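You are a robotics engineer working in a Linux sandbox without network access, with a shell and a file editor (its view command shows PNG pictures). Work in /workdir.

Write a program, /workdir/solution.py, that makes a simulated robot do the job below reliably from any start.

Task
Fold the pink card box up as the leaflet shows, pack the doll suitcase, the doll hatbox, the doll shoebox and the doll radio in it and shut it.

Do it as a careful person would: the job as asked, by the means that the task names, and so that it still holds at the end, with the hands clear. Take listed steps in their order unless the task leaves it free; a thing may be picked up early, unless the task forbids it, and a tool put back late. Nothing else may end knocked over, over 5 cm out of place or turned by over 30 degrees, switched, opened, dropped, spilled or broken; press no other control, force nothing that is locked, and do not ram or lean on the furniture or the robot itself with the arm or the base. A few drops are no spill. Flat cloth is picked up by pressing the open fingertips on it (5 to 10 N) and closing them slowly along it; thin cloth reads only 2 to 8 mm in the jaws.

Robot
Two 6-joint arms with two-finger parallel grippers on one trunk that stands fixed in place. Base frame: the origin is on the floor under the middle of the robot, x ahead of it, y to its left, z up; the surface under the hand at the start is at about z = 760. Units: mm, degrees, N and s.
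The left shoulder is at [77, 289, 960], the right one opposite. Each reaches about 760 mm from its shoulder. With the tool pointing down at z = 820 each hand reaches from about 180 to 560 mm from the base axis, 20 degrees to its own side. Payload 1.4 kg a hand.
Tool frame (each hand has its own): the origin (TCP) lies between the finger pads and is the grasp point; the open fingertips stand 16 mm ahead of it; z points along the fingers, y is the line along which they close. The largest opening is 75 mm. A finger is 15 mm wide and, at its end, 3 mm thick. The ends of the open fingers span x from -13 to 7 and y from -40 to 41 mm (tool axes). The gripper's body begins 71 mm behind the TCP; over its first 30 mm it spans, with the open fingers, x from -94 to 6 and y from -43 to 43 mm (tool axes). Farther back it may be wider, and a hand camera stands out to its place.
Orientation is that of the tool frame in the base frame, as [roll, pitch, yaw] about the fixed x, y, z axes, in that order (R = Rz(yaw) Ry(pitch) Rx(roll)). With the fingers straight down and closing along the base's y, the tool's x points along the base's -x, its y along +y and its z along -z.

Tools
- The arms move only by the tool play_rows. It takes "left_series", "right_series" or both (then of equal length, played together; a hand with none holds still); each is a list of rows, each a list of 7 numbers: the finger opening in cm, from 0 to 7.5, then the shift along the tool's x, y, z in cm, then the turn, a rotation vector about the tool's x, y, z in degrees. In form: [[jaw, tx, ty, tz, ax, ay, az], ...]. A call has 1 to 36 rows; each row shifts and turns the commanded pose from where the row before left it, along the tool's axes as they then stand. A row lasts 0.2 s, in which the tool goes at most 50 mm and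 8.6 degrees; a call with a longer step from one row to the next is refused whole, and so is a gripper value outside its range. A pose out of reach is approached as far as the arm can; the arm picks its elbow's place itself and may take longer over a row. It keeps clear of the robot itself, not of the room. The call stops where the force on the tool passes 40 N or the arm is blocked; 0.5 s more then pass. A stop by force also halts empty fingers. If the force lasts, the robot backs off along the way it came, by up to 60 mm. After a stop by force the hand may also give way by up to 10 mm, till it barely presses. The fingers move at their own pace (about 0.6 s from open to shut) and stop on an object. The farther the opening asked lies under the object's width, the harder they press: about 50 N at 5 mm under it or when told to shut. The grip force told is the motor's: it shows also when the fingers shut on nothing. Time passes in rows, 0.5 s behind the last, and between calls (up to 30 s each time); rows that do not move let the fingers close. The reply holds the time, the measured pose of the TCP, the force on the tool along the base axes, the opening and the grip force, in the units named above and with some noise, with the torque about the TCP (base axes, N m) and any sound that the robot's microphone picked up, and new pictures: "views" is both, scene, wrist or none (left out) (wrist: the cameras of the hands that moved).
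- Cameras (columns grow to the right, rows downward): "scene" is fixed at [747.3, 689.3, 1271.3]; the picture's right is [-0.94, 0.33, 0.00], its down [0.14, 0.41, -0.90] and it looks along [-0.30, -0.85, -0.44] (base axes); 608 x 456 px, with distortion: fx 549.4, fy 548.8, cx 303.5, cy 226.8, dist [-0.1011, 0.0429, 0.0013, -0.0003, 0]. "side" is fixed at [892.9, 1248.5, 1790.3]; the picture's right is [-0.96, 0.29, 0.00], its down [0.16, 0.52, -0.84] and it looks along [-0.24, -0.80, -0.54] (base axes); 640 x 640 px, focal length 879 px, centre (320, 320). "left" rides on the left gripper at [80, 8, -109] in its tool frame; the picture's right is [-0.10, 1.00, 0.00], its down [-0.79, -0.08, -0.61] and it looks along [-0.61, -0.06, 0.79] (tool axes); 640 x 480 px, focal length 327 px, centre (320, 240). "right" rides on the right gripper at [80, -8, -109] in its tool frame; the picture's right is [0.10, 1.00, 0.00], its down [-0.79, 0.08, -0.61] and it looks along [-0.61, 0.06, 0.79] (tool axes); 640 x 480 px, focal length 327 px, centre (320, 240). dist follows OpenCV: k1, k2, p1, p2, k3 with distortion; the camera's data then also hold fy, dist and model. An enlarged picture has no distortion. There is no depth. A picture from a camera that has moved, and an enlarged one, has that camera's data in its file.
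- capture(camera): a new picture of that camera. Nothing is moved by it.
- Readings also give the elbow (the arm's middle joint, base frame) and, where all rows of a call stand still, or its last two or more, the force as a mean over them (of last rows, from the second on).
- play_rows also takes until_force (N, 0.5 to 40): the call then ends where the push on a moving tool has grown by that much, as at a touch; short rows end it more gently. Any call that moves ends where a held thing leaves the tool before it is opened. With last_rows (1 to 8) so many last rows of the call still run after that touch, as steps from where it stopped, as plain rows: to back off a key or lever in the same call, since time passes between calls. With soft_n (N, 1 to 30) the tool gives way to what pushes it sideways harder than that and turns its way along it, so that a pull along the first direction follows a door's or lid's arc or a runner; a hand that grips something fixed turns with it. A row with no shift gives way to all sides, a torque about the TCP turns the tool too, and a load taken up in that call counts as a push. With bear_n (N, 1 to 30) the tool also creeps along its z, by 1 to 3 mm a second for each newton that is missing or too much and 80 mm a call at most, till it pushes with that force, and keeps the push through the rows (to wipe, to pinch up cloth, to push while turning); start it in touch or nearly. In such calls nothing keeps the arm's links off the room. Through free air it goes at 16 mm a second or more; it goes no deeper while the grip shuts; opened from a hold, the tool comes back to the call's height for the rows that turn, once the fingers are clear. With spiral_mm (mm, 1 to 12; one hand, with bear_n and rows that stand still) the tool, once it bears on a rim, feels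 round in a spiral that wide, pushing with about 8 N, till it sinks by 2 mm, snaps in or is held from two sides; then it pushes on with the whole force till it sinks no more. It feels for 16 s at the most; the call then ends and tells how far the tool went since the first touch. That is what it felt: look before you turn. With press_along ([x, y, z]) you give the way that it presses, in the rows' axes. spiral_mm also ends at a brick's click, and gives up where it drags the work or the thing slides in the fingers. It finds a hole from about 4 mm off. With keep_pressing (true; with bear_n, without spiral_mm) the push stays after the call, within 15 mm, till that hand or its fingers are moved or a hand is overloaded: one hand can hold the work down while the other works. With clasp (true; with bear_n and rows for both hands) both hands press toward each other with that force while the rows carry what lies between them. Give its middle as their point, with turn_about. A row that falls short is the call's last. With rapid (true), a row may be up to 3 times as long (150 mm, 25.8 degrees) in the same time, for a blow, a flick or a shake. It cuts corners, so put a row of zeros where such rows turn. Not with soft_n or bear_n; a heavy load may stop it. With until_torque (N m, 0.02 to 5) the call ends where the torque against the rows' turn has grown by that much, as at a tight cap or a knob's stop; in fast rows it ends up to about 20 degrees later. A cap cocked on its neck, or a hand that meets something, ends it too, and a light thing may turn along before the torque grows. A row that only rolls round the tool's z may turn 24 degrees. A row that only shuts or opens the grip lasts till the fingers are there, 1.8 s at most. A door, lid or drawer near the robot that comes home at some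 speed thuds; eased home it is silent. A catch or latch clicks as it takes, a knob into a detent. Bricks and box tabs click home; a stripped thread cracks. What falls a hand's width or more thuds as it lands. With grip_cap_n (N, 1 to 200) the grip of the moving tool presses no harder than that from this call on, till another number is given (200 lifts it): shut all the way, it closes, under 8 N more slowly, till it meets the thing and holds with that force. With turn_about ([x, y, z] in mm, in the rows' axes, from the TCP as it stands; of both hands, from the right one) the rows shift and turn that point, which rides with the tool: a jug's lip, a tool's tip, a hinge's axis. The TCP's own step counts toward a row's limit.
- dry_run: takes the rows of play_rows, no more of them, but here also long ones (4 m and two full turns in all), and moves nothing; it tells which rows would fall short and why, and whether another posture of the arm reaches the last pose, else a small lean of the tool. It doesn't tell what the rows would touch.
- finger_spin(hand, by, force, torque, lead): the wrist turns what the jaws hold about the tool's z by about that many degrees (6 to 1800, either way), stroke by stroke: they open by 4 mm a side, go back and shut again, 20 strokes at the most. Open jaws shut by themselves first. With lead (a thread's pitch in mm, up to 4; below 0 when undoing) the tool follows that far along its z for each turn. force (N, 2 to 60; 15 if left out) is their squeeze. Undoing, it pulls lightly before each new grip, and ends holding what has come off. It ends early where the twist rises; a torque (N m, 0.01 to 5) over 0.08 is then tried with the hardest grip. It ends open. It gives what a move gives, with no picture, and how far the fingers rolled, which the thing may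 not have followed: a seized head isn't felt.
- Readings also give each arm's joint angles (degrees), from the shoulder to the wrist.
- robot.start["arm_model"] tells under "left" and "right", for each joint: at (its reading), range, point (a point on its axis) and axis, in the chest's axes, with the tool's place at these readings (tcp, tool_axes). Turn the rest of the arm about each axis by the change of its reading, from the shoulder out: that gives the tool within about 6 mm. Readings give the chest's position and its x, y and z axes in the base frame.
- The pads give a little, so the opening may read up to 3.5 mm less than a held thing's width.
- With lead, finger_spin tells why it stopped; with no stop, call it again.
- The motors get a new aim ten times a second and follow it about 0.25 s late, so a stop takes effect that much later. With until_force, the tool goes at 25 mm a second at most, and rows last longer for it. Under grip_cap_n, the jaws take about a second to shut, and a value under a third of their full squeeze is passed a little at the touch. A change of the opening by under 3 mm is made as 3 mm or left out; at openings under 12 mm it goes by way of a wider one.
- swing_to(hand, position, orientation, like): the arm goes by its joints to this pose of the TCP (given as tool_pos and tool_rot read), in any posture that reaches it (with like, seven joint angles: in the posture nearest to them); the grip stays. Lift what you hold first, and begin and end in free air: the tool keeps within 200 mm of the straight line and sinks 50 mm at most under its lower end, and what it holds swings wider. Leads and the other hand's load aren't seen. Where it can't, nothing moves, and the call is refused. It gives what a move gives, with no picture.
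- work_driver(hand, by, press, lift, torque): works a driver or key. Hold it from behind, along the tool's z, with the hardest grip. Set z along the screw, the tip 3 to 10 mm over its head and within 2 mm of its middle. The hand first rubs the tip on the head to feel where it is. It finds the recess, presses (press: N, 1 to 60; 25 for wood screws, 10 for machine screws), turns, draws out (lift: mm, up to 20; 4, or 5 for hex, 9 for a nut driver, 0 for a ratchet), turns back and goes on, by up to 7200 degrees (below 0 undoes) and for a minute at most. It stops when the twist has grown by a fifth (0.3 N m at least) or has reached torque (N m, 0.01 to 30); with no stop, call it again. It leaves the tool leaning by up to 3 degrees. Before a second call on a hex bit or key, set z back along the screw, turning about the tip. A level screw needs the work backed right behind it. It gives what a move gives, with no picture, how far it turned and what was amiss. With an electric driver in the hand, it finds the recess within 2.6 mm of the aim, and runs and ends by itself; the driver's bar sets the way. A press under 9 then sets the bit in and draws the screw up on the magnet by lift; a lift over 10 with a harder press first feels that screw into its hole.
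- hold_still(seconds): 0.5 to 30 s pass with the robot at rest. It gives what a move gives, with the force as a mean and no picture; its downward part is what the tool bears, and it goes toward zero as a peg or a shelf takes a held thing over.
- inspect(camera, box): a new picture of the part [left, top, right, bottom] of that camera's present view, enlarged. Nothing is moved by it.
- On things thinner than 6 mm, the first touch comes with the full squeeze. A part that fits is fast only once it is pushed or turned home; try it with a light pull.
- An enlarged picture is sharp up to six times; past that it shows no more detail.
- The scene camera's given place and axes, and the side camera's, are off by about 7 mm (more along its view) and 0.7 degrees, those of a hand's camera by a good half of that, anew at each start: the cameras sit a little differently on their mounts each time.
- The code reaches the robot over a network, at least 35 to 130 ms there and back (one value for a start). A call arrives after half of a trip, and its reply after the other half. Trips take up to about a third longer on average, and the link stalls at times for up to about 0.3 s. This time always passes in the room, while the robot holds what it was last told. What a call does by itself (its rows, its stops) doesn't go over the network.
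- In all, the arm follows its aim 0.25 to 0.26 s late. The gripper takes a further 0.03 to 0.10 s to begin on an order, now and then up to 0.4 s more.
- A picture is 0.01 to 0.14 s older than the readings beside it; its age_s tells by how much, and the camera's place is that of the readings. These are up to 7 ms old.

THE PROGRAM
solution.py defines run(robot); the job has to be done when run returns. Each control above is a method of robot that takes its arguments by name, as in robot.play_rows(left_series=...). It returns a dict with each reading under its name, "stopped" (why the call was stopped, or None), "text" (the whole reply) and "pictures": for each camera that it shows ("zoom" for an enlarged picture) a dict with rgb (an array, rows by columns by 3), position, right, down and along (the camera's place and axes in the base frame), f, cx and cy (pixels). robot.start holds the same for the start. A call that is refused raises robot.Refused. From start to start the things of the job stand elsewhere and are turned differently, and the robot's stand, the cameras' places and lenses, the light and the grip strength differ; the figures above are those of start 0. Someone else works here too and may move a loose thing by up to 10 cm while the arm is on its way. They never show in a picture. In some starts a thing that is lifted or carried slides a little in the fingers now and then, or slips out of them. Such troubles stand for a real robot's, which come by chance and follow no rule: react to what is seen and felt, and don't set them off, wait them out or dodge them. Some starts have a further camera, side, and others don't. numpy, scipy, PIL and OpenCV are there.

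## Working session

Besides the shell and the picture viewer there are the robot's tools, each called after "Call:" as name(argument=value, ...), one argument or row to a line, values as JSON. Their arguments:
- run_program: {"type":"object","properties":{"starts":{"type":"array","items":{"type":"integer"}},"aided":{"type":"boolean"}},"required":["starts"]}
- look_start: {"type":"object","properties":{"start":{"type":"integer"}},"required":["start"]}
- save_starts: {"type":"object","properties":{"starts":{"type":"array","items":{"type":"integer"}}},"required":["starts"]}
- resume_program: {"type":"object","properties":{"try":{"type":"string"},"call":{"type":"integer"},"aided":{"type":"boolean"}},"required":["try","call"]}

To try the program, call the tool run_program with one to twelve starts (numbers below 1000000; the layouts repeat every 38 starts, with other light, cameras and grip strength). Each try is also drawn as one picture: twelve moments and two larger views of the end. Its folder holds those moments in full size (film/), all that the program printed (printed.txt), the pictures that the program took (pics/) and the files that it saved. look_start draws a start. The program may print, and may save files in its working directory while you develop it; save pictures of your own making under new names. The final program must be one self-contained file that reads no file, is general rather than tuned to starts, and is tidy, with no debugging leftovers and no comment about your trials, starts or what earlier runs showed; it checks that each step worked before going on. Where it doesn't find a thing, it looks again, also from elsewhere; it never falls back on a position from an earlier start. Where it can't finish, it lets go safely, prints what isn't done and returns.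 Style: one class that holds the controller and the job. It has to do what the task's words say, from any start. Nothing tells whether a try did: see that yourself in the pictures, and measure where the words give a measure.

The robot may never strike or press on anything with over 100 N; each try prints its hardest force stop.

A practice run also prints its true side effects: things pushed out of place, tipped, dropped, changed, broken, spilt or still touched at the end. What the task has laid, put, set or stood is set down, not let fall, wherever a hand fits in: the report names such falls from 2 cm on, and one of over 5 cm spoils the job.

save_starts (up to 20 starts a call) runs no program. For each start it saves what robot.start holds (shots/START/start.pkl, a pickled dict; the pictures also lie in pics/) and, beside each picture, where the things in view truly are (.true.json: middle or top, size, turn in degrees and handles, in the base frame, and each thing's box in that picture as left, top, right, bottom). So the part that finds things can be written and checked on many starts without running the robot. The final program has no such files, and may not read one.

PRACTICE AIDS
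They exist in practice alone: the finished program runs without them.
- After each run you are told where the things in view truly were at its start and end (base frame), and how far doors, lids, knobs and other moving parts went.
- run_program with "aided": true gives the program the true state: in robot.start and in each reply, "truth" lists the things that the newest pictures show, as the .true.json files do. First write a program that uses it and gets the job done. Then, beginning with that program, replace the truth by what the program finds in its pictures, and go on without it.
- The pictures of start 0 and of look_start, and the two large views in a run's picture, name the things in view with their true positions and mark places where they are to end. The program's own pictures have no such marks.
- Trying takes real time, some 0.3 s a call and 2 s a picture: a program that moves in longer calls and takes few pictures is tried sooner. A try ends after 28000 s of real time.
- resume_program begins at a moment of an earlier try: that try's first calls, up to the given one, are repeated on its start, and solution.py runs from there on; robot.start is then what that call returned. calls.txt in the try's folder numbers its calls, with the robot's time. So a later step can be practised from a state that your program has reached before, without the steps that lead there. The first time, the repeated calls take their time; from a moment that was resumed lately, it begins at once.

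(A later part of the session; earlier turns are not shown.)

```bash
cd /workdir/src; sed -n 481,965p c_job.py
```

```text
        hand, move = self.arrange(moves)
        self.take(hand, move, 12)
        self.follow(hand, move.places[2:], move.axes[2:], forces=[1.7 * turns[NUMBER['lid']][:, 2] for turns, _ in move.shapes[2:]], step=7)
        self.follow(hand, move.places[-2:3:-1], move.axes[-2:3:-1], step=8)
        self.let_go(hand)
        self.look(back=28, lid=2)

    def on_panel(self, name, y, gap=0., **creases):
        """A point over the middle of a panel's outer face, after changes of the creases."""
        turns, shifts = self.shape(**creases)
        return turns[NUMBER[name]] @ [0, y, -gap] + shifts[NUMBER[name]]

    def lid_move(self):
        """A move in which the shut fingertips go under the lid's end and lead it over."""
        axes, tips, lean, merit = self.prods(-Y, 5, 25, 9000)
        backs, rest = np.linspace(self.angle('back'), 88, 5), self.angle('lid')
        back, lid, inward = np.array([(backs[0], rest, 22)] * 3 + [(a, max(rest, 10), 24) for a in backs[1:]] +
                                     [(90, 27, 32), (90, 40, 45), (90, 52, 58), (90, 62, 70), (90, 90, 70)], float).T
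        total = back + lid
        along, normal = np.c_[0 * back, cos(total), sin(total)], np.c_[0 * back, -sin(total), cos(total)]
        corner = 71.5 * Y + 1.5 * Z + 48 * np.c_[0 * back, cos(back), sin(back)] + 135.5 * along - 3.5 * normal
        corner[:2] += [(16 + 40 * max(cos(total[0] + self.angle('flap')), 0)) * Y + 15 * Z, 14 * Y]
        slope = np.minimum(lean[:, None], 90 - total)
        shift = self.random.uniform(-25, 25, len(axes))
        places = corner - inward[:, None] * np.stack([0 * slope, sin(slope), cos(slope)], -1) + (np.outer(shift, X) - apply(axes, tips))[:, None]
        forces = (normal + np.outer(np.clip(total - 110, 0, 15) / -30, [1, 1, 1]) * along) * (TORQUE / (135 - inward))[:, None]
        return SimpleNamespace(places=places, axes=axes[:, None], tip=tips, jaws=0 * back, merit=merit - .04 * abs(shift),
                               shapes=[self.shape(back=a, lid=b) for a, b in zip(back, lid)], touch=('lid', 'flap'), skip=(),
                               region=RIM, press=3 * Y - 16 * Z, forces=forces, release=11, sequel=self.tuck_move())

    def tuck_move(self):
        """A move in which the upright fingers' face carries the flap's edge over the front wall."""
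        axes, tips, lean, merit = (part[:2500] for part in self.prods(Y, 3, 10, 20000))
        rest = self.angle('flap')
        lid, flap = np.array([(62, rest)] * 3 + [(62, (2 * rest + 100) / 3), (63, (rest + 200) / 3), (65, 101)]).T
        shapes = [self.shape(back=89, lid=a, flap=b) for a, b in zip(lid, flap)]
        edges = np.array([self.on_panel('flap', 293.5, back=89, lid=a, flap=b) for a, b in zip(lid, flap)])
        edges[:2] += [-26 * Y + 15 * Z, -12 * Y]
        shift = self.random.uniform(-30, 30, len(axes))
        places = edges + (np.outer(shift, X) + 12 * (np.outer(np.tan(np.radians(lean)), Y) - Z) - apply(axes, tips))[:, None]
        turns = np.array([turns[NUMBER['flap']] for turns, _ in shapes])
        forces = .8 * TORQUE / 40 * ((flap - rest) / (104 - rest))[:, None] * turns[:, :, 2] - 1.5 * turns[:, :, 1]
        return SimpleNamespace(places=places, axes=axes[:, None], tip=tips, jaws=0 * lid, shapes=shapes, forces=forces, lids=lid,
                               merit=merit - .04 * abs(shift) - .5 * np.maximum(lean - 16, 0), touch=('top', 'inner'), skip=('flap',))

    def shut_lid(self, moves, _):
        """One hand brings the lid over and presses on it. The other, which held the box until then, bends the
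        flap in, so that it goes down behind the front wall. There it springs against the wall and holds the lid."""
        def on_lid(lid):
            return move.places[-2] + self.on_panel('lid', 185, back=90, lid=lid) - self.on_panel('lid', 185, back=90, lid=62)

        def pressing(lid, force):
            """The force on the lid that holds it against its crease and against a force on the flap's edge."""
            normal = self.shape(back=90, lid=lid)[0][NUMBER['lid']][:, 2]
            push = normal * (.9 * TORQUE + 110 * force[2] + 15 * force[1]) / 65
            return push - max(force[1] + push[1], 0) * Y

        hand, move = self.arrange(moves)
        self.follow(hand, move.places[1], move.axes[1], tip=move.tip, step=8)
        self.follow(hand, move.places[2:-1], forces=move.forces[2:-1], tip=move.tip, step=6)
        self.x[CREASES] = self.angles(back=90, lid=61)
        quality, _ = self.update(self.snapshots(), [], ['lid'])
        if quality < .2 or self.angle('lid') < 48 or (move.places[-2] - self.tool(hand)[0]) @ unit(move.forces[-2]) > 20:
            self.follow(hand, move.places[-4::-1], tip=move.tip, step=6)
            raise Trouble("the lid doesn't go between the walls")
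        hold, self.hold, self.x[CREASES] = self.hold, None, self.angles(lid=61)
        self.follow(hold.hand, hold.places[1] + [0 * Z, 8 * Z - 4 * Y, 25 * Z - 50 * Y], tip=hold.tip, step=7)
        other, tuck = self.arrange([self.tuck_move()], busy=hand)
        self.update(self.snapshots(), [], [])
        self.follow(other, tuck.places[1], tip=tuck.tip, step=6)
        offset = 0
        for place, force, lid in list(zip(tuck.places, tuck.forces, tuck.lids))[2:]:
            self.follow(other, place + offset, forces=force, tip=tuck.tip)
            self.follow(hand, on_lid(lid), forces=pressing(lid, force), tip=move.tip)
            offset = self.lead(other, [place], [force], tuck.tip, offset=offset)
        force = force + 1.5 * Z
        self.follow(other, place + offset - 2 * Z, forces=force, tip=tuck.tip)
        lower = self.lead(hand, [on_lid(72), on_lid(80)], [pressing(72, force), pressing(80, force)], move.tip, along_force=True)
        self.follow(other, [self.stay(other) + 8 * Z - 6 * Y, place + 30 * Z - 30 * Y], tip=tuck.tip, step=6)
        self.lead(hand, [on_lid(91)], [pressing(91, 2 * Z)], move.tip, offset=lower / 2, along_force=True)
        self.follow(hand, [self.stay(hand), on_lid(90) + 50 * Z], tip=move.tip, step=6)
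        self.look(back=88, lid=93, flap=88)
        self.bring({hand: (PARK, 75) for hand in SIDE})
        self.look(back=self.angle('back'), lid=self.angle('lid'))

    # ------------------------------------------------------------ packing

    def item_frame(self, name):
        """An item's axes and the middle of its foot, in the box frame."""
        (axes, origin), pose = self.box_frame(), self.items[name]
        return about(Z, pose[2] - self.x[2]), (np.r_[pose[:2], TABLE + pose[3]] - origin) @ axes

    def put(self, name, foot, yaw):
        """Takes it that an item stands at a pose of the box frame."""
        self.items[name] = np.r_[in_room(self.x[None, BOX], foot[None])[0, 0, :2], yaw + self.x[2], foot[2]]

    def packed(self, name):
        axes, foot = self.item_frame(name)
        points = (item_outline(name) @ axes.T + foot)[:, :2]
        return abs(np.clip(points, *STOWAGE) - points).max() < 5

    def picks(self, name, steepest, count=4000):
        """Moves in which a hand takes an item from where it lies. Their grips are tool poses in the item's frame, once
        the fingers have turned it square."""
        (axes, foot), size, moves = self.item_frame(name), ITEMS[name][0], []
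        for yaw, width, length in ((0, size[1], size[0]), (90, size[0], size[1])):
            yaws = self.random.uniform(0, 360, count) if name == 'hatbox' else yaw + self.random.choice([0., 180.], count)
            pitches = self.random.uniform(-steepest, steepest, count)
            rolls, skews = (self.random.uniform(-most, most, count) * self.random.random(count) for most in (11, max(steepest - 45, 0)))
            tools = about(Z, yaws) @ about(Y, pitches) @ about(X, rolls) @ DOWN
            heights = 3.5 + abs(sin(rolls)) * (width / 2 + 12) - apply(tools, foremost(tools, -Z))[:, 2]
            grips, turns = apply(tools, [1, 0, -9]) * [1, 1, 0] + np.outer(heights, Z), axes @ about(Z, skews)
            places = apply(turns[:, None], np.stack([grips + 35 * (Z - tools[..., 2]), grips], 1)) + foot
            moves.append(SimpleNamespace(
                places=places, axes=(turns @ tools)[:, None].repeat(2, 1), jaws=[min(width + 30, 75)] * 2, shapes=[self.shape()] * 2,
                merit=-.08 * abs(pitches) - .2 * abs(rolls) - .15 * abs(skews) - max(width - 50, 0) / 3, touch=(), skip=(name, 'low things'),
                grip=grips, tool=tools, skew=skews, width=width))
        return moves

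    def lays(self, name, steepest, feet, yaws, merit, count=1500, **more):
        """Moves that set an item down at one of some poses of the box frame, in a grip that can take it up."""
        moves = []
        for pick, hand in product(self.picks(name, steepest), SIDE):
            numbers, _, merits = self.options(hand, pick, 60)
            if len(numbers) and len(feet):
                which, pose = self.random.integers(len(numbers), size=count), self.random.integers(len(feet), size=count)
                grips, tools, turns = pick.grip[numbers[which]], pick.tool[numbers[which]], about(Z, yaws[pose])
                places = (apply(turns, grips) + feet[pose])[:, None] + [68 * Z, 0 * Z]
                moves.append(varied(pick, places=places, axes=(turns @ tools)[:, None], jaws=[pick.width + 12] * 2, hands=[hand],
                                    merit=merits[which] + merit[pose], grip=grips, tool=tools, skew=pick.skew[numbers[which]],
                                    foot=feet[pose], yaw=yaws[pose], wide=pick.jaws[0], item=name, **more))
        return moves

    def fetch_moves(self, name, count=3000):
        """Moves that bring an item from afar to a bare place on the table, where it can be taken from above."""
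        axes, origin = self.box_frame()
        bare = (self.table > 35) & (self.room_gaps(GROUND + 25 * Z) > 12)
        places, far = GROUND[bare], AFAR[bare]
        feet = (places - origin) @ axes
        room = np.linalg.norm(feet[:, None, :2] - card_points(self.shape())[::4, :2], axis=2).min(1)
        keep = self.random.choice(np.nonzero(room > 60)[0], count)
        merit = .1 * np.minimum(room, 90) - .04 * np.maximum(far - 520, 0) + .1 * np.minimum(self.table[cells(places[:, :2])], 60)
        return self.lays(name, 78, feet[keep], self.random.uniform(0, 360, count), merit[keep], anywhere=True)

    def pack_moves(self, name, count=6000):
        """Moves that set an item down in a free corner of the box or, failing that, on one that is packed."""
        packed = [other for other in self.items if other != name and self.packed(other)]
        feet = np.c_[self.random.uniform(*STOWAGE + [[15], [-15]], (count, 2)), np.full(count, 3.5)]
        for k, other in enumerate(packed):
            feet[k:60:len(packed)] = self.item_frame(other)[1] + (ITEMS[other][0][2] + 1) * Z
        yaws = 90 * self.random.integers(4, size=count) + self.random.normal(0, 12 if name != 'hatbox' else 45, count)
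        points, stacked = item_outline(name) @ about(Z, -yaws) + feet[:, None], feet[:, 2] > 10
        walls = np.minimum(points[..., :2] - STOWAGE[0], STOWAGE[1] - points[..., :2]).min(1)
        others = np.min([self.item_gap(other, in_room(self.x[None, BOX], points)[0]).min(1) for other in self.items if other != name], 0)
        good = (walls.min(1) > 0) & (others > np.where(stacked, 0, 5)) & (feet[:, 2] < 28)
        merit = .3 * np.minimum(others, 14) - (.4 - .1 * len(packed)) * abs(walls - 5).sum(1) - 14 * stacked
        return self.lays(name, 45, feet[good], yaws[good], merit[good], touch=packed) or self.fetch_moves(name)

    def spot(self, name, hand):
        """Looks for an item near where it should be, and then everywhere."""
        picture = self.shoot(hand)
        self.study(picture)
        views = [self.view(picture)]
        if not any(self.fit_item(name, views, self.items[name], reach) for reach in (45, 130)):
            self.seek(name)
            raise Moved(f'the {name} was not in its place')

    def seek(self, name):
        pictures = []
        for count in (2, 4, 6):
            pictures += self.survey(count)
            if self.find_items([name], pictures):
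                return
        raise GivenUp(f"the {name} isn't to be seen")

    def carry(self, moves, _):
        """Takes an item up and sets it down elsewhere."""
        hand, move, q, _ = self.choose(moves)
        name, pose = move.item, self.items[move.item]

        def pick():
            axes, foot = self.item_frame(name)
            axes = axes @ about(Z, move.skew)
            return np.array([move.grip + 35 * (Z - move.tool[:, 2]), move.grip]) @ axes.T + foot, axes @ move.tool

        def holding():
            return abs(self.opening(hand) - move.width) < 9

        def set_down(places, axes):
            self.follow(hand, places, axes, step=6)
            self.clamp(hand, move.jaws[1])
            self.follow(hand, places[0], step=8)

        self.unpin()
        places, axes = pick()
        self.bring({hand: (self.joints(hand, places[0], axes)[0], move.wide), OTHER[hand]: (PARK, 75)})
        for _ in range(2):
            self.spot(name, hand)
            if (abs(self.items[name] - pose)[:3] > [20, 20, 15]).any():
                raise Moved(f'the {name} has moved')
            places, axes = pick()
            self.follow(hand, places[0], axes, step=6)
        offset = self.lead(hand, [.35 * places[0] + .65 * places[1]], [0 * Z], TIP)
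        self.lead(hand, places[1:], [0 * Z], TIP, offset=offset)
        if self.tool(hand)[0][2] < places[1, 2] + 6:
            self.clamp(hand, 0, 14)
        if not holding():
            self.clamp(hand, min(self.opening(hand) + 8, 75))
            self.follow(hand, places[0], step=8)
            self.spot(name, hand)
            raise Trouble(f'the fingers missed the {name}')
        try:
            self.follow(hand, [places[1] + 20 * Z, places[0]], step=7)
            self.bring({hand: (q[0], 0)}, margin=20)
            self.confirm()
            set_down(move.places, move.axes)
        except Trouble:
            if holding():
                places, axes = pick()
                self.bring({hand: (self.joints(hand, places[0], axes)[0], 0)}, margin=20)
                set_down(places, axes)
            else:
                self.fallen.add(name)
                self.withdraw()
                self.seek(name)
            raise
        self.fallen.discard(name)
        self.put(name, move.foot, move.yaw)
        self.spot(name, hand)

    # ------------------------------------------------------------ making room

    def wall_grips(self, shapes):
        """Moves in which a hand takes the box by a wall that stands, and goes with it through these shapes."""
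        return [self.grip(name, shapes, 65) for name in ('sideL', 'sideR', 'front') if self.angle(name) > 70]

    def within_reach(self, poses, moves, count=90):
        """For each hand and pose of the box, roughly how many variants of these moves it can do."""
        found = {hand: np.zeros(len(poses)) for hand in SIDE}
        for move in moves:
            keep, axes = self.random.permutation(len(move.merit))[:8 * count], np.broadcast_to(move.axes, move.places.shape + (3,))
            keys = np.unique(np.linspace(1, len(move.jaws) - 1, 4).round().astype(int))
            for k in keys:
                balls = hand_balls(round(move.jaws[k]))
                centres = move.places[keep, k, None] + balls[:, :3] @ np.swapaxes(axes[keep, k], 1, 2)
                gaps = self.card_gaps(centres, balls[:, 3] + LOOSE[:len(balls)], move.shapes[k], move.skip)
                keep = keep[np.min([gap + 4.5 * (name in move.touch) for name, gap in gaps.items()], 0) > 1.5]
            places, axes = move.places[keep[:count]], axes[keep[:count]]
            for hand in getattr(move, 'hands', SIDE):
                pose, number = np.indices((len(poses), len(places))).reshape(2, -1)
                for k in keys:
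                    turns = about(Z, poses[:, 2])[pose]
                    place, tool = apply(turns, places[number, k]) + np.c_[poses[pose, :2], 0 * pose + TABLE], turns @ axes[number, k]
                    good = inverse(hand, place, tool)[1] > 9
                    for *centre, radius in BULK:
                        good[good] = self.field[cells(place[good] + tool[good] @ centre)] > radius
                    pose, number = pose[good], number[good]
                found[hand] += np.bincount(pose, np.exp(.25 * move.merit[keep[number]]), len(poses))
        return found

    def chances(self, poses, moves):
        """For each pose of the box, a rough chance that the arms can do one of these moves."""
        def chance(*moves, count=90):
            return {hand: found / (found + 1.5) for hand, found in self.within_reach(poses, moves, count).items()}

        def with_help(move):
            helps = [chance(*self.holds(move), count=50)] + [chance(move.sequel) for _ in range(hasattr(move, 'sequel'))]
            both = [able * np.prod([other[OTHER[hand]] for other in helps], 0) for hand, able in chance(move).items()]
            return np.max(both, 0) * self.card_clear(poses, move)

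        if not moves or hasattr(moves[0], 'anywhere'):
            return np.ones(len(poses))
        return np.max([with_help(move) for move in moves] if hasattr(moves[0], 'region') else list(chance(*moves).values()), 0)

    def tilt(self):
        """With its front wall up, the box is slid on its front edge, so that the lid clears low things."""
        return 7 * (self.angle('front') > 70)

    def ways(self):
        """A lattice of poses of the box, what it costs to slide it to each, and each one's room."""
        points, lifted = card_points(self.shape()), card_points(tilted(self.shape(), self.tilt()))
        middle = (points.max(0) + points.min(0)) / 2 * [1, 1, 0]
        steps = np.stack(np.meshgrid(np.arange(-16, 17) * 18., np.arange(-16, 17) * 18., np.arange(36) * 10., indexing='ij'), -1)
        poses = (self.x[BOX] + steps).reshape(-1, 3)
        poses[:, :2] += (about(Z, self.x[2]) @ middle - about(Z, poses[:, 2]) @ middle)[:, :2]
        origin = np.ravel_multi_index((16, 16, 0), steps.shape[:3])
        room, near = np.full(len(poses), -1.), np.arange(len(poses))
        hits = (self.room_gaps(in_room(self.x[None, BOX], lifted)) == 0).sum()
        for every in (23, 5, 1):
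            near = near[(self.field[cells(in_room(poses[near], lifted[::every]))] == 0).sum(1) <= hits]
        gaps = self.room_gaps(in_room(poses[near], lifted))
        near, gaps = near[(gaps == 0).sum(1) <= hits], gaps[(gaps == 0).sum(1) <= hits]
        feet = in_room(poses[near], np.c_[PANELS['base'][3] * .8, np.zeros(4)])
        room[near] = np.minimum(gaps.min(1) - (gaps == 0).sum(1), self.table[cells(feet[..., :2])].min(1))
        grips = sum(self.within_reach(poses[near], self.wall_grips([]), 40).values())
        toll = np.full(len(poses), np.inf)
        toll[near] = (np.maximum(22 - room[near], 0) / 5) ** 3 + 12 / (grips + .01)
        toll, cost = toll.reshape(steps.shape[:3]), np.full(steps.shape[:3], np.inf)
        cost.flat[origin], strides = 0, np.linalg.norm(np.indices((3, 3, 3)) - 1, axis=0)
        for _ in range(45):
            cost = np.minimum(cost, ndimage.grey_erosion(cost, structure=-strides, mode='wrap') + toll)
        return poses, cost

    def make_room(self, groups):
        """Slides the box to a pose in which a step of the first group can be done, and as many later steps as may be."""
        self.unpin()
        poses, cost = self.ways()
        near = np.nonzero((cost.ravel() < 900) & (cost.ravel() > 0))[0]
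        points = in_room(poses[near], card_points(self.shape()))
        room = np.minimum(self.room_gaps(points).min(1), self.table[cells(points[..., :2])].min(1) + 15)
        merit, chance, job = np.minimum(room, 30) / 15 - cost.flat[near] / 60, np.minimum(room / 8, 1), self.supposing()
        for group in groups:
            keep = np.argsort(-merit - 6 * chance)[:1200]
            near, merit, chance = near[keep], merit[keep], chance[keep]
            if chance.max(initial=0) < .05:
                break
            for rank, row in enumerate(-np.sort([-job.chances(poses[near], step.moves(job)) for step in group], 0)):
                chance = chance * row
                merit = merit + chance + (np.log(chance + 1e-9) if group is groups[0] and rank == 0 else 0)
            job = job.supposing(**{name: angle for step in group for name, angle in step.after.items()})
        best = 0, None
        for _ in range(min(10, len(near))):
            node = near[merit.argmax()]
            best = max(best, (self.supposing(poses[node]).steps_in_reach(groups), node), key=lambda pair: pair[0])
            if best[0] >= min(sum(map(len, groups)), (chance > .3).sum() * 99 + len(groups[0])):
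                break
            merit -= 3 * np.exp(-(((poses[near] - poses[node]) / [40, 40, 15]) ** 2).sum(1))
        if not best[0]:
            raise Trouble('the box has no place where the arms reach it')
        self.slide(poses[self.way_back(cost, best[1])])

    def steps_in_reach(self, groups):
        """How many steps can be done in a row where the box stands."""
        job, count = self, 0
        for group in groups:
            able = [job.can(step) for step in group]
            count += sum(able)
            if not all(able):
                break
            job = job.supposing(**{name: angle for step in group for name, angle in step.after.items()})
        return count

    def can(self, step):
        try:
            return bool(self.choose(step.moves(self)))
        except OutOfReach:
            return False

    @staticmethod
    def way_back(cost, node):
        """The lattice's poses on the cheapest way to one of them."""
        way, moves = [node], np.indices((3, 3, 3)).reshape(3, -1) - 1
        while cost.flat[way[0]] > 0:
            around = np.ravel_multi_index(np.array(np.unravel_index(way[0], cost.shape))[:, None] + moves, cost.shape, mode='wrap')
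            way.insert(0, around[np.where(around == way[0], np.inf, cost.flat[around] + np.linalg.norm(moves, axis=0)).argmin()])
        return way[1:]

    def shift_box(self, pose):
        """Takes it that the box has come to a pose, with the items in it."""
        frames = {name: self.item_frame(name) for name in self.items if self.packed(name)}
        self.x[BOX] = pose
        for name, (axes, foot) in frames.items():
            self.put(name, foot, atan2(axes[1, 0], axes[0, 0]))

    def slide(self, poses):
        """Slides the box through poses on the table, as far as one grip goes at a time."""
        while len(poses):
            (axes, origin), frames = self.box_frame(), self.shape()
            steps = [(np.eye(3), 0 * Z)] + [(axes.T @ new, (place - origin) @ axes) for new, place in map(self.box_frame, poses)]

            def grips(count):
                shapes = [(step, tilted(frames, self.tilt())) for step in steps[:count + 1]] + [(steps[count], frames)]
                return self.wall_grips([(swing @ turns, shifts @ swing.T + shift) for (swing, shift), (turns, shifts) in shapes])

            reached = [np.cumprod(self.joints(hand, move.places[:500], move.axes[:500])[1] > 9, 1).sum(1) - 3
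                       for move in grips(len(poses)) for hand in SIDE]
            for count in range(np.clip(np.sort(np.ravel(reached))[-15], 1, len(poses)), 0, -1):
                try:
                    hand, move = self.arrange(grips(count))
                    break
                except OutOfReach:
                    continue
            else:
                raise Trouble('no hand can slide the box on')
            self.take(hand, move)
            self.follow(hand, move.places[2:], move.axes[2:], step=8)
            self.shift_box(poses[count - 1])
            poses = poses[count:]
            self.let_go(hand)
            self.doubt(BOX, [8, 8, 3])
            self.look()

    # ------------------------------------------------------------ the job

    def steps(self):
        """The job, in groups of steps. The steps of a group may be taken in any order, unless one needs another."""
        def task(name, done, moves, action, needs=None, **after):
            return SimpleNamespace(name=name, done=done, moves=moves, action=action, needs=needs, after=after, tries=0, passed=False)

        def fold(name, least, rest, moves, action, title='', **more):
            def done():
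                step.passed = self.angle(name) >= (.75 * least if step.passed else least)
                return step.passed

            step = task(name + title, done, lambda job: moves(job, step.tries), action, name + ' ajar' if not title else None, **{name: rest}, **more)
            return step

        def ajar(name):
            return fold(name, 4.5, 10, lambda job, tries: job.ajar_moves(name, tries), self.set_ajar, ' ajar')

        def pack(name):
            return task(name, lambda: self.packed(name) and name not in self.fallen, lambda job: job.pack_moves(name), self.carry)

        sides = [fold(name, 76, 90, lambda job, _, name=name: [job.edge_stroke(name, 176, 32)], self.fold_flat) for name in ('sideL', 'sideR')]
        ears = [fold(name, 78, 90, lambda job, _, name=name: [job.ear_move(name)], self.fold_ear) for name in ('rearL', 'rearR', 'earL', 'earR')]
        roll = task('front wall', lambda: self.clicks > 1 and self.angle('front') > 75, lambda job: [job.tab_move() if job.angle('front') > 80 else job.roll_move()],
                    self.roll_front, 'front ajar', front=90, top=81, inner=99)
        wings = [fold(name, 86, 95, lambda job, _, name=name: [job.edge_stroke(name, 176, 15, 8)], self.fold_flat) for name in ('wingL', 'wingR')]
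        flap = fold('flap', 42, 55, lambda job, tries: [job.edge_stroke('flap', 108 + 8 * tries)], self.fold_flat)
        back = fold('back', 14, 28, lambda job, _: job.back_moves(), self.break_back, lid=2)
        lid = task('lid', lambda: self.angle('back') + self.angle('lid') > 173, lambda job: [job.lid_move()], self.shut_lid, back=90, lid=90)
        return [sides + [ajar('sideL'), ajar('sideR')], ears, [ajar('front'), roll],
                wings + [flap, ajar('wingL'), ajar('wingR'), ajar('flap')], [back], [pack(name) for name in ITEMS], [lid]]

    def advance(self, groups):
        """Takes a step of the first group, or moves the box so that one can be taken."""
        for step in 3 * sorted(groups[0], key=lambda step: step.tries):
            if step.tries == 5:
                raise GivenUp(f'the {step.name} did not come right')
            with suppress(OutOfReach):
                self.trace('STEP', step.name)
                self.unsure = list(step.after)
                step.action(step.moves(self), step.tries)
                step.tries += 1
                if step.done():
                    self.failed = {hand: [] for hand in SIDE}
                return
        self.unsure = []
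        self.make_room(groups)

    def withdraw(self):
        """Lets go and lifts the hands off the work."""
        hold, self.hold = self.hold, None
        for hand in sorted(SIDE, key=lambda hand: bool(hold) and hand == hold.hand):
            if self.tool(hand)[0][2] < 90 or self.clearance(hand, self.reading(hand), self.opening(hand), skip=('arm',)) < 3:
                with suppress(Stopped):
                    self.follow(hand, self.stay(hand))
                    place, axes = self.tool(hand)
                    if self.opening(hand) > 2:
                        self.clamp(hand, min(self.opening(hand) + 18, 75))
                    self.follow(hand, [place + 12 * (Z - axes[:, 2]), place + 60 * Z - 25 * axes[:, 2]], step=7)

    def work(self):
        """Takes the steps until all are done. One that has come undone is taken again."""
        def to_do():
            left = [[step for step in group if not step.done()] for group in groups]
            names = [step.name for group in left for step in group]
            return [part for group in left for later in (False, True) if (part := [step for step in group if (step.needs in names) == later])]

        groups, troubles, upset = [], 0, False
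        try:
            self.look_around()
            groups = self.steps()
            for _ in range(90):
                try:
                    if upset:
                        self.withdraw()
                        self.look(**{name: self.angle(name) for name in self.unsure})
                        upset = False
                    if not to_do():
                        break
                    self.advance(to_do())
                except Trouble as trouble:
                    print(trouble)
                    troubles, upset = troubles + (.3 if isinstance(trouble, Moved) else 1), True
                    if troubles > 10:
                        raise GivenUp('too much goes wrong') from trouble
        except (GivenUp, Trouble) as trouble:
            print(trouble)
            self.withdraw()
        with suppress(Trouble):
            self.unpin()
            self.bring({hand: (PARK, 75) for hand in SIDE})
        left = [step.name for group in to_do() for step in group] if groups else ['everything']
        print('not done: ' + ', '.join(left) if left else 'the box is folded, packed and shut')
```

```bash
cd /workdir/src; sed -n 1,420p b_core.py
```

```text
# The estimate: the box's x, y and yaw; its creases; for each arm the joint offsets, the camera's mount and the
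# foot's place; each fixed camera's error; and the play of the joints in the newest picture.
BOX, CREASES = np.arange(3), np.arange(3, 18)
ARM = {'left': np.arange(18, 35), 'right': np.arange(35, 52)}
FIXED = {'scene': np.arange(52, 58), 'side': np.arange(58, 64)}
PLAY = np.arange(64, 70)
PARK = np.array([-10, -22, 92, 75, 90, 0.])
PLAY_SPREAD = np.array([.12, .06, .06, .1, .1, .1])


class GivenUp(Exception):
    """The job can't be finished."""


class Trouble(Exception):
    """A step can't be done."""


class OutOfReach(Trouble):
    """A step can't be done where the box stands."""


class Stopped(Trouble):
    """A move was stopped on its way."""


class Moved(Trouble):
    """A thing isn't where a step was planned for."""


class BoxJob:
    def __init__(self, robot):
        self.robot, self.reply = robot, robot.start
        self.random = np.random.default_rng(0)
        self.x = np.zeros(70)
        spread = np.r_[15, 15, 2, [.2] * 15, ([2] * 6 + [4, 4, 9] + [.5] * 3 + [5, 5, 3, .2, .2]) * 2,
                       [7, 7, 12, .7, .7, .7] * 2, PLAY_SPREAD]
        self.P = np.diag(spread ** 2)
        self.aim = {hand: forward(hand, self.reading(hand)) for hand in SIDE}
        self.goal = {hand: self.reading(hand) for hand in SIDE}
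        self.jaw = {hand: 75.0 for hand in SIDE}
        self.drag = {hand: np.array([.25, .55, .5, .38, .38, .35]) for hand in SIDE}
        self.force = {hand: np.zeros(3) for hand in SIDE}
        self.failed, self.unsure, self.bent = {hand: [] for hand in SIDE}, [], set()
        self.field, self.table, self.hold = distance_field(np.where(AFAR > 310, 300, 0)), None, None
        self.items, self.white, self.fixed, self.fallen, self.clicks = {}, {}, {}, set(), 0

    # ------------------------------------------------------------ where things are

    def reading(self, hand):
        return np.array(self.reply[hand + '_joint angles'], float)[[0, 1, 3, 4, 5, 6]]

    def opening(self, hand):
        return float(self.reply[hand + '_grip_width'])

    def angle(self, name):
        return self.x[CREASES[NUMBER[name]]]

    def angles(self, **changes):
        angles = self.x[CREASES]
        for name, angle in changes.items():
            angles[NUMBER[name]] = angle
        return angles

    def shape(self, anchor='base', **changes):
        """The panels' frames after these changes of the creases, if one panel stays where it is."""
        (turns, shifts), (old_turns, old_shifts) = panel_frames(self.angles(**changes)), panel_frames(self.angles())
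        k = NUMBER[anchor]
        back = old_turns[k] @ turns[k].T
        return back @ turns, (shifts - shifts[k]) @ back.T + old_shifts[k]

    def supposing(self, pose=None, **creases):
        """A stand-in for planning, in which the box has another pose or shape."""
        job = copy(self)
        job.x, job.P, job.items, job.hold = self.x.copy(), self.P.copy(), dict(self.items), None
        job.x[CREASES] = self.angles(**creases)
        job.shift_box(self.x[BOX] if pose is None else pose)
        return job

    def box_frame(self, x=None):
        x = self.x if x is None else x
        return about(Z, x[2]), np.array([x[0], x[1], TABLE])

    def arm_frame(self, hand, x=None):
        """Turn and shift from the frame in which an arm's joints are reckoned to the box frame."""
        x = self.x if x is None else x
        axes, origin = self.box_frame(x)
        error = x[ARM[hand]]
        tilt = turn([*error[15:], 0])
        return axes.T @ tilt, axes.T @ (arm_foot(hand) - tilt @ arm_foot(hand) + error[12:15] - origin)

    def tool(self, hand, q=None, x=None):
        """The tool's true place and axes in the box frame, at these joint readings."""
        x = self.x if x is None else x
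        axes, shift = self.arm_frame(hand, x)
        place, tool = forward(hand, (self.reading(hand) if q is None else q) + x[ARM[hand][:6]])
        return place @ axes.T + shift, axes @ tool

    def point(self, hand, tip):
        """Where a point of the tool is, in the box frame."""
        place, axes = self.tool(hand)
        return place + axes @ tip

    def joints(self, hand, place, tool):
        """The joint readings that put the tool at poses of the box frame, and the room left in reach."""
        axes, shift = self.arm_frame(hand)
        q, room = inverse(hand, (place - shift) @ axes, axes.T @ tool)
        q = q - self.x[ARM[hand][:6]]
        return q, np.minimum(room, joint_room(q))

    def mount(self, hand, x):
        axes, place = MOUNT[hand]
        return axes @ turn(x[ARM[hand][9:12]]), place + axes @ x[ARM[hand][6:9]]

    def camera(self, picture, x):
        """A picture's camera in the box frame."""
        name = picture['name']
        if name in SIDE:
            place, tool = self.tool(name, picture['joints'][name] + x[PLAY], x)
            axes, offset = self.mount(name, x)
            return tool @ axes, place + tool @ offset
        (axes, place), (box, origin) = picture['told'], self.box_frame(x)
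        return box.T @ axes @ turn(x[FIXED[name][3:]]), box.T @ (place + axes @ x[FIXED[name][:3]] - origin)

    def arm_balls(self, hand, q, opening):
        """Centres (box frame) and radii of the balls that outline an arm."""
        axes, shift = self.arm_frame(hand)
        place, tool, points, directions = chain(hand, q + self.x[ARM[hand][:6]])
        balls, (links, radii) = hand_balls(round(opening)), link_balls(points, directions, SIDE[hand])
        centres = np.concatenate([place[..., None, :] + balls[:, :3] @ np.swapaxes(tool, -1, -2), links], -2)
        return centres @ axes.T + shift, np.r_[balls[:, 3], radii]

    # ------------------------------------------------------------ seeing

    def shoot(self, name, box=None):
        if box is None:
            return self.develop(name, self.robot.capture(camera=name)['pictures'][name])
        return self.develop(name, self.robot.inspect(camera=name, box=[int(v) for v in box])['pictures']['zoom'])

    def develop(self, name, picture):
        image = cv2.GaussianBlur(picture['rgb'].astype(np.float32), (0, 0), .6)
        if name not in self.white:
            self.white[name] = white_of(image)
        return dict(picture, name=name, image=np.float32(image / self.white[name]), told=told_camera(picture),
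                    joints={hand: self.reading(hand) for hand in SIDE},
                    openings={hand: self.opening(hand) for hand in SIDE})

    def arm_mask(self, picture, x):
        """The pixels that the arms may cover."""
        axes, eye = self.camera(picture, x)
        mask = np.zeros(picture['rgb'].shape[:2], np.uint8)
        for hand in SIDE:
            q, opening = picture['joints'][hand], picture['openings'][hand]
            place, tool = self.tool(hand, q, x)
            own = hand == picture['name']
            for side in (1, -1):
                seen = (finger_points(side, opening) @ tool.T + place - eye) @ axes
                for piece in np.concatenate([seen[:-1], seen[1:]], 1):
                    if piece[:, 2].min() > 10:
                        cv2.fillConvexPoly(mask, cv2.convexHull(np.int32(project(picture, piece))), 1)
            centres, radii = self.arm_balls(hand, q, opening)
            for centre, radius in zip((centres - eye) @ axes, radii):
                if radius > 0 and centre[2] > 2 * radius and not (own and radius > 15):
                    cv2.circle(mask, np.int32(project(picture, centre)).tolist(),
                               int(1.3 * radius * picture['f'] / centre[2]), 1, -1)
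        return cv2.dilate(mask, np.ones((9, 9), np.uint8))

    def view(self, picture):
        """A picture with its camera in the base frame, the pixels that the arms leave free and those of the card."""
        (axes, eye), (box, origin) = self.camera(picture, self.x), self.box_frame()
        view = SimpleNamespace(picture=picture, image=picture['image'], axes=box @ axes, eye=origin + box @ eye,
                               free=self.arm_mask(picture, self.x) == 0)
        return varied(view, card=grown(silhouette(view, card_points(self.shape()) @ box.T + origin, CARD[:, 0]), 3))

    def card_cover(self, views, pose, angles):
        return cover(views, in_room(np.array([pose]), card_points(panel_frames(angles)))[0], CARD[:, 0])

    def find_box(self, pictures):
        """Finds the box anywhere on the table. Gives its likeliest pose, the likeliest that is turned the other
        way round, and the area of card that bears them out."""
        views = [self.view(picture) for picture in pictures]
        masks = [card_colour(view.image) for view in views]
        votes = ndimage.gaussian_filter(matches(views, masks) ** 2, 12)
        spot, angles = GROUND[np.unravel_index(votes.argmax(), votes.shape)], self.angles()
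        views = [weighed(view, 2 * mask - 1, spot, 4) for view, mask in zip(views, masks)]
        starts = [np.r_[(spot - about(Z, yaw) @ card_points(self.shape()).mean(0))[:2], yaw] for yaw in range(0, 360, 30)]
        fits = [climb(lambda pose: self.card_cover(views, pose, angles), start, [24, 24, 12], 1) for start in starts]
        fits = sorted((climb(lambda pose: self.card_cover(views, pose, angles), pose, [6, 6, 3], 2) for _, pose in fits),
                      key=lambda fit: -fit[0])
        area, best = fits[0]
        return [best] + [pose for _, pose in fits if cos(pose[2] - best[2]) < 0][:1], area

    def settle(self, poses, pictures):
        """Studies pictures with the box near each of some poses in turn, and keeps the estimate that fits them best,
        if it fits several of each hand's."""
        trials = []
        for job in map(self.supposing, poses):
            job.forget(BOX, [15, 15, 2])
            order = sorted(pictures, key=lambda picture: (picture['name'] in FIXED, job.card_shown(picture)), reverse=True)
            scores = [job.study(picture, 3) for picture in order]
            scores = [score or job.study(picture, 3) for score, picture in zip(scores, order)]
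            trials.append((sum(scores), job, [picture['name'] for score, picture in zip(scores, order) if score > 60]))
        self.trace('settle', [(round(a), j.x[BOX], ''.join(n[0] for n in names)) for a, j, names in trials])
        _, job, fitted = max(trials, key=lambda trial: trial[0])
        if min(map(fitted.count, SIDE)) < 3:
            return False
        self.x, self.P = job.x, job.P
        return True

    def find_items(self, names, pictures):
        """Finds items by their colours and sizes, and tells whether all are there. Things that lie together are preferred."""
        views, scores = [self.view(picture) for picture in pictures], {}
        for name in names:
            votes = matches(views, [grown(tint(view.image, ITEMS[name][1], view.card), 3, -3) > 0 for view in views])
            scores[name] = ndimage.gaussian_filter(votes, 2) - 2 * ndimage.gaussian_filter(votes, 9)
        company = sum(grown(score.clip(0), 28) for score in scores.values())
        company *= self.table is None or self.field[..., 5] > 0
        spots = {name: GROUND[np.unravel_index((score * company).argmax(), score.shape)] for name, score in scores.items()}
        return all([self.fit_item(name, views, np.r_[spot[:2], 0, 4]) for name, spot in spots.items()])

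    def screened(self, view, place):
        """The pixels of a view that show panels nearer than a place of the base frame."""
        (turns, shifts), (axes, origin) = self.shape(), self.box_frame()
        sides = ((((np.array([view.eye, place]) - origin) @ axes)[:, None] - shifts) * turns[:, :, 2]).sum(-1)
        nearer = (sides.prod(0) < 0)[CARD[:, 0].astype(int)]
        return silhouette(view, in_room(self.x[None, BOX], card_points((turns, shifts))[nearer])[0], CARD[nearer, 0])

    def fit_item(self, name, views, pose, reach=45):
        """Fits an item to its colour and to the edges of its top near a pose, and tells whether it is there."""
        middle, shown = np.r_[pose[:2], TABLE + pose[3] + 9], []
        around = middle + reach * np.array([[cos(a), sin(a), z] for a in range(0, 360, 30) for z in (-.3, .3)])
        for view in views:
            strength = grown(tint(view.image, ITEMS[name][1], view.card) * silhouette(view, around, 0 * around[:, 0]), -1, 1)
            coloured = strength > .55 * grown(strength, -1).max()
            blobs = cv2.findContours(np.uint8(grown(coloured, 6)), cv2.RETR_EXTERNAL, cv2.CHAIN_APPROX_SIMPLE)[0]
            if blobs:
                coloured &= cv2.fillPoly(0 * np.uint8(coloured), [max(blobs, key=cv2.contourArea)], 1) > 0
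                filled = cv2.fillConvexPoly(0 * np.uint8(coloured), cv2.convexHull(np.int32(np.argwhere(coloured)[:, ::-1])), 1)
                view = varied(view, free=view.free & ~self.screened(view, middle))
                light = np.log(view.image + 25)
                edges = np.minimum(np.linalg.norm(grown(light, 1) - grown(light, -1), axis=2), .2) * view.free
                edges = cv2.GaussianBlur(edges, (0, 0), view.picture['f'] / np.linalg.norm(view.eye - middle))
                shown.append(varied(weighed(view, 1.4 * filled - .4, middle, 1), edges=edges))
        if max((view.weights.clip(0).sum() for view in shown), default=0) < 400:
            return False

        def score(place):
            points = item_points(name, np.r_[place, pose[3]])
            return cover(shown, points, 0 * points[:, 0]) - 3 * np.linalg.norm(place[:2] - pose[:2]) - 150 * abs(sin(place[2] - pose[2])) + \
                sum(5000 * sample(view.edges, project(view.picture, (points[None, 1::2] - view.eye) @ view.axes)).mean() for view in shown)

        start = max((np.r_[pose[:2] + step, 0] for step in product(np.arange(25 - reach, reach - 24, 10), repeat=2)), key=score)
        _, place = max((climb(score, start + yaw * Z, [8, 8, 16], 3) for yaw in pose[2] + np.arange(-45, 91, 45)), key=lambda fit: fit[0])
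        self.items[name] = np.r_[place[:2], pose[2] + (name != 'hatbox') * ((place[2] - pose[2] + 90) % 180 - 90), pose[3]]
        return True

    def map_room(self, pictures):
        """Finds the bare table top around the flat blank, and how high the things on it may reach."""
        views, blank = [self.view(picture) for picture in pictures], in_room(self.x[None, BOX], card_points(self.shape()))[0]
        layers, marks = [], []
        for view in views:
            light = np.log(cv2.GaussianBlur(view.image, (0, 0), .8) + 25)
            card = grown(view.card * card_colour(view.image), 4)
            busy = (np.linalg.norm(grown(light, 1) - grown(light, -1), axis=2) > .13) | (np.ptp(light, axis=2) > .22)
            layers.append(np.dstack([view.free, view.free * grown(busy & view.free & (card == 0), 9, -9, 2)]))
            grey = light.mean(2)
            wires = grown(grey - cv2.medianBlur(cv2.medianBlur(grey, 5), 5), 2)
            mark = lookup(view, np.dstack([view.free, grown(grey, 2) - grown(grey, -2), wires]), GROUND + 2 * Z)
            mark = np.ma.array(mark, mask=np.repeat(mark[..., :1] < .99, 3, 2))
            marks.append(mark - np.percentile(mark.compressed().reshape(-1, 3), 30, axis=0))
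        heights, solid = 0, True
        for z in range(0, 280, 10):
            count = cv2.GaussianBlur(sum(lookup(view, layer, GROUND + z * Z) for view, layer in zip(views, layers)), (0, 0), 1)
            solid = solid & (count[..., 1] > .7 * count[..., 0] - .3)
            heights = np.where(solid, 1.1 * z + 22, heights)
        card = np.zeros(heights.shape)
        card[cells(blank[:, :2])] = 1
        card = grown(card, 4, -4)
        heights = grown(heights * (card == 0), 4, -4) * grown(heights > 0, 4, -6, 2) * (card == 0)
        items = np.min([np.linalg.norm(GROUND[..., :2] - pose[:2], axis=-1) for pose in self.items.values()], 0)
        self.field = distance_field(np.min([heights, 12 + 4 * np.maximum(items - 80, 0), np.where(AFAR > 310, 330, 70)], 0))
        _, edges, wires = np.moveaxis(np.ma.median(np.ma.array(marks), 0).filled(1), -1, 0)
        marked = (grown(ndimage.gaussian_filter(edges, .7) > .02, -1, 1) > 0) | (edges > .07) | (ndimage.gaussian_filter(wires, .7) > .005)
        patches = ndimage.label(grown(~marked & (grown(card, 3) == 0), -2, 2))[0]
        beside = in_room(self.x[None, BOX], np.array([(x, y, 0) for x in (-180, 180) for y in range(-40, 260, 10)], float))[0]
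        bare = np.isin(patches, patches[cells(beside[:, :2])]) & (patches > 0)
        self.table = inside((bare | (grown(card, 5) > 0)) & (heights == 0))

    def edge_marks(self, picture, x, reach, mask):
        """Finds the card's cut edges near where the estimate x puts them."""
        *found, seen = edge_pixels(picture, *self.camera(picture, x), panel_frames(x[CREASES]), EDGES, mask == 0)
        if not seen.any():
            return None
        k, (flat, at, along, across) = EDGES[seen, 0].astype(int), (part[seen] for part in found)
        steps = np.arange(-reach - 4, reach + 4.01, .5)
        grid = at[:, None] + steps[:, None] * across[:, None]
        colour = sum(sample(picture['image'], grid + j * along[:, None]) for j in (-1, 0, 1)) / 3
        pink = colour[..., 0] - colour[..., 1]
        fall, inside = pink[:, 6:-10] - pink[:, 10:-6], pink[:, 2:-14]
        good = (inside > .14 * colour[:, 2:-14, 0]) & (inside > 14) & \
               (np.minimum(pink[:, 11:-5], pink[:, 13:-3]) < .72 * inside) & (sample(mask, grid)[:, 12:-4] == 0)
        score = np.where(good, fall / np.maximum(inside, 1), 0)
        peak = (score >= np.roll(score, 1, 1)) & (score > np.roll(score, -1, 1)) & (score > .16)
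        peak[:, [0, -1]] = False
        weight = np.where(peak, np.minimum(score, .4) * np.exp(-.5 * (steps[8:-8] / (.8 * reach)) ** 2), 0)
        found, best = weight.max(1) > 0, np.clip(weight.argmax(1), 1, fall.shape[1] - 2)
        a, b, c = (fall[np.arange(len(k)), best + j] for j in (-1, 0, 1))
        offset = steps[8:-8][best] + .5 * np.clip(.5 * (a - c) / np.minimum(a - 2 * b + c, -1e-6), -1, 1)
        return dict(panel=k[found], flat=flat[found], across=across[found], sought=k,
                    pixel=(at + offset[:, None] * across)[found])

    def edge_misses(self, picture, x, marks):
        """How far the estimate x misses the marks, in pixels, and how that changes with x."""
        axes, eye = self.camera(picture, x)
        turns, shifts = panel_frames(x[CREASES])
        k = marks['panel']
        points = apply(turns[k], marks['flat']) + shifts[k]

        def miss(p):
            return ((project(picture, (p - eye) @ axes) - marks['pixel']) * marks['across']).sum(1)

        misses = miss(points)
        slope = np.stack([miss(points + .01 * e) - misses for e in (X, Y, Z)], 1) / .01
        by_camera = -np.c_[slope, np.radians(np.cross(points - eye, slope))]
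        name = picture['name']
        free = np.r_[BOX, ARM[name], PLAY] if name in SIDE else np.r_[BOX, FIXED[name]]
        J = np.zeros((len(k), len(x)))
        for i in free:
            moved_axes, moved_eye = self.camera(picture, x + .01 * (np.arange(len(x)) == i))
            change = moved_axes @ axes.T
            J[:, i] = by_camera @ np.r_[moved_eye - eye, np.degrees(change[[2, 0, 1], [1, 2, 0]])] / .01
        for j, (_, point, axis, *_) in enumerate(PANELS.values()):
            swing = np.cross(turns[j] @ axis, points - turns[j] @ point - shifts[j])
            J[:, CREASES[j]] = np.radians((slope * swing).sum(1)) * CARRIED[k, j]
        return misses, J

    def fit(self, picture, x, reaches, mask):
        """Fits the estimate to a picture, beginning at x. Gives a score, the estimate, its information and the marks."""
        known = np.linalg.inv(self.P)
        for reach in reaches:
            marks = self.edge_marks(picture, x, reach, mask)
            if marks is None or len(marks['panel']) < 8:
                return -np.inf, x, known, None
            misses, J = self.edge_misses(picture, x, marks)
            for scale in np.maximum(.6, reach / np.array([3, 5, 7, 9])):
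                weight = .25 / (1 + (misses / scale) ** 2) ** 2 / scale ** 2
                information = known + J.T * weight @ J
                step = -np.linalg.solve(information, J.T @ (weight * misses) + known @ (x - self.x))
                x, misses = x + step, misses + J @ step
        marks['misses'] = misses
        return np.exp(-misses ** 2).sum() - (x - self.x) @ known @ (x - self.x), x, information, marks

    def guesses(self, picture, mask, count):
        """Those of many draws from the estimate's spread that put the card's edges nearest to a picture's."""
        turns, shifts = frames = self.shape()
        flat, _, _, across, seen = edge_pixels(picture, *self.camera(picture, self.x), frames, EDGES, mask == 0)
        k, edges = EDGES[seen, 0].astype(int), card_edges(picture['image'], 6) * (mask == 0)
        points = apply(turns[k], flat[seen]) + shifts[k]
        draws = self.random.multivariate_normal(self.x, 1.5 * self.P, 400)
        axes, eyes = map(np.array, zip(*(self.camera(picture, x) for x in draws)))
        scores = edge_strength(edges, project(picture, (points - eyes[:, None]) @ axes), across[seen]).sum(1)
        return list(draws[np.argsort(-scores)[:count]])

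    def study(self, picture, guesses=0):
        """Takes a picture's edges into the estimate if enough of them fit, and tells how many did."""
        self.forget(PLAY, PLAY_SPREAD)
        self.x[PLAY] = 0
        mask = self.arm_mask(picture, self.x)
        starts = [self.x] + (self.guesses(picture, mask, guesses) if guesses else [])
        reaches = (16, 10, 6, 3, 3) if guesses else (10, 6, 3, 3)
        score, x, information, marks = max((self.fit(picture, x, reaches, mask) for x in starts), key=lambda fit: fit[0])
        if marks is None or score < (.52 if guesses else LEASTF) * len(marks['sought']):
            return 0
        self.shift_box(x[BOX])
        self.x, self.P = x, np.linalg.inv(information)
        return score

    def study_fingers(self, hand, pictures):
        """The open fingertips, which stay dark in all of a hand's own pictures, tell where its camera sits."""
        pictures = [picture for picture in pictures if picture['name'] == hand]
        bright = np.sort([picture['rgb'].max(2) for picture in pictures], 0)[-2]
        for side in (1, -1):
            def pixel(x):
                axes, place = self.mount(hand, x)
                return project(pictures[0], ([7, side * (pictures[0]['openings'][hand] / 2 + 1.3), 13.2] - place) @ axes)

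            tip = fingertip(bright, pixel(0 * self.x) + [0, 4])
            if tip is not None:
                self.measure(lambda x: pixel(x) - tip, ARM[hand][6:12], .5)

    def measure(self, miss, free, spread):
        """Takes a measurement into the estimate, unless it is too unlikely."""
        misses = np.atleast_1d(miss(self.x))
        J = np.zeros((len(misses), len(self.x)))
        for i in free:
            J[:, i] = (miss(self.x + .01 * (np.arange(len(self.x)) == i)) - misses) / .01
        expected = J @ self.P @ J.T + spread ** 2 * np.eye(len(misses))
        if misses @ np.linalg.solve(expected, misses) > 12 + 2 * len(misses):
            return False
        gain = self.P @ J.T @ np.linalg.inv(expected)
        self.x, self.P = self.x - gain @ misses, self.P - gain @ expected @ gain.T
        return True

    def forget(self, which, spread):
        self.P[which], self.P[:, which] = 0, 0
        self.P[which, which] = np.square(spread)

    def doubt(self, which, spread):
        self.P[which, which] += np.square(spread)

    # ------------------------------------------------------------ keeping clear

    def card_gaps(self, centres, radii, frames, skip):
        """The least distance of balls from the table and from each panel."""
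        gaps = {'table': (centres[..., 2] - radii).min(-1)}
        columns, radii = np.moveaxis(centres, -1, 0).astype(np.float32, 'C'), np.float32(radii)
        for k, name in enumerate(NAMES):
            if name not in skip:
```

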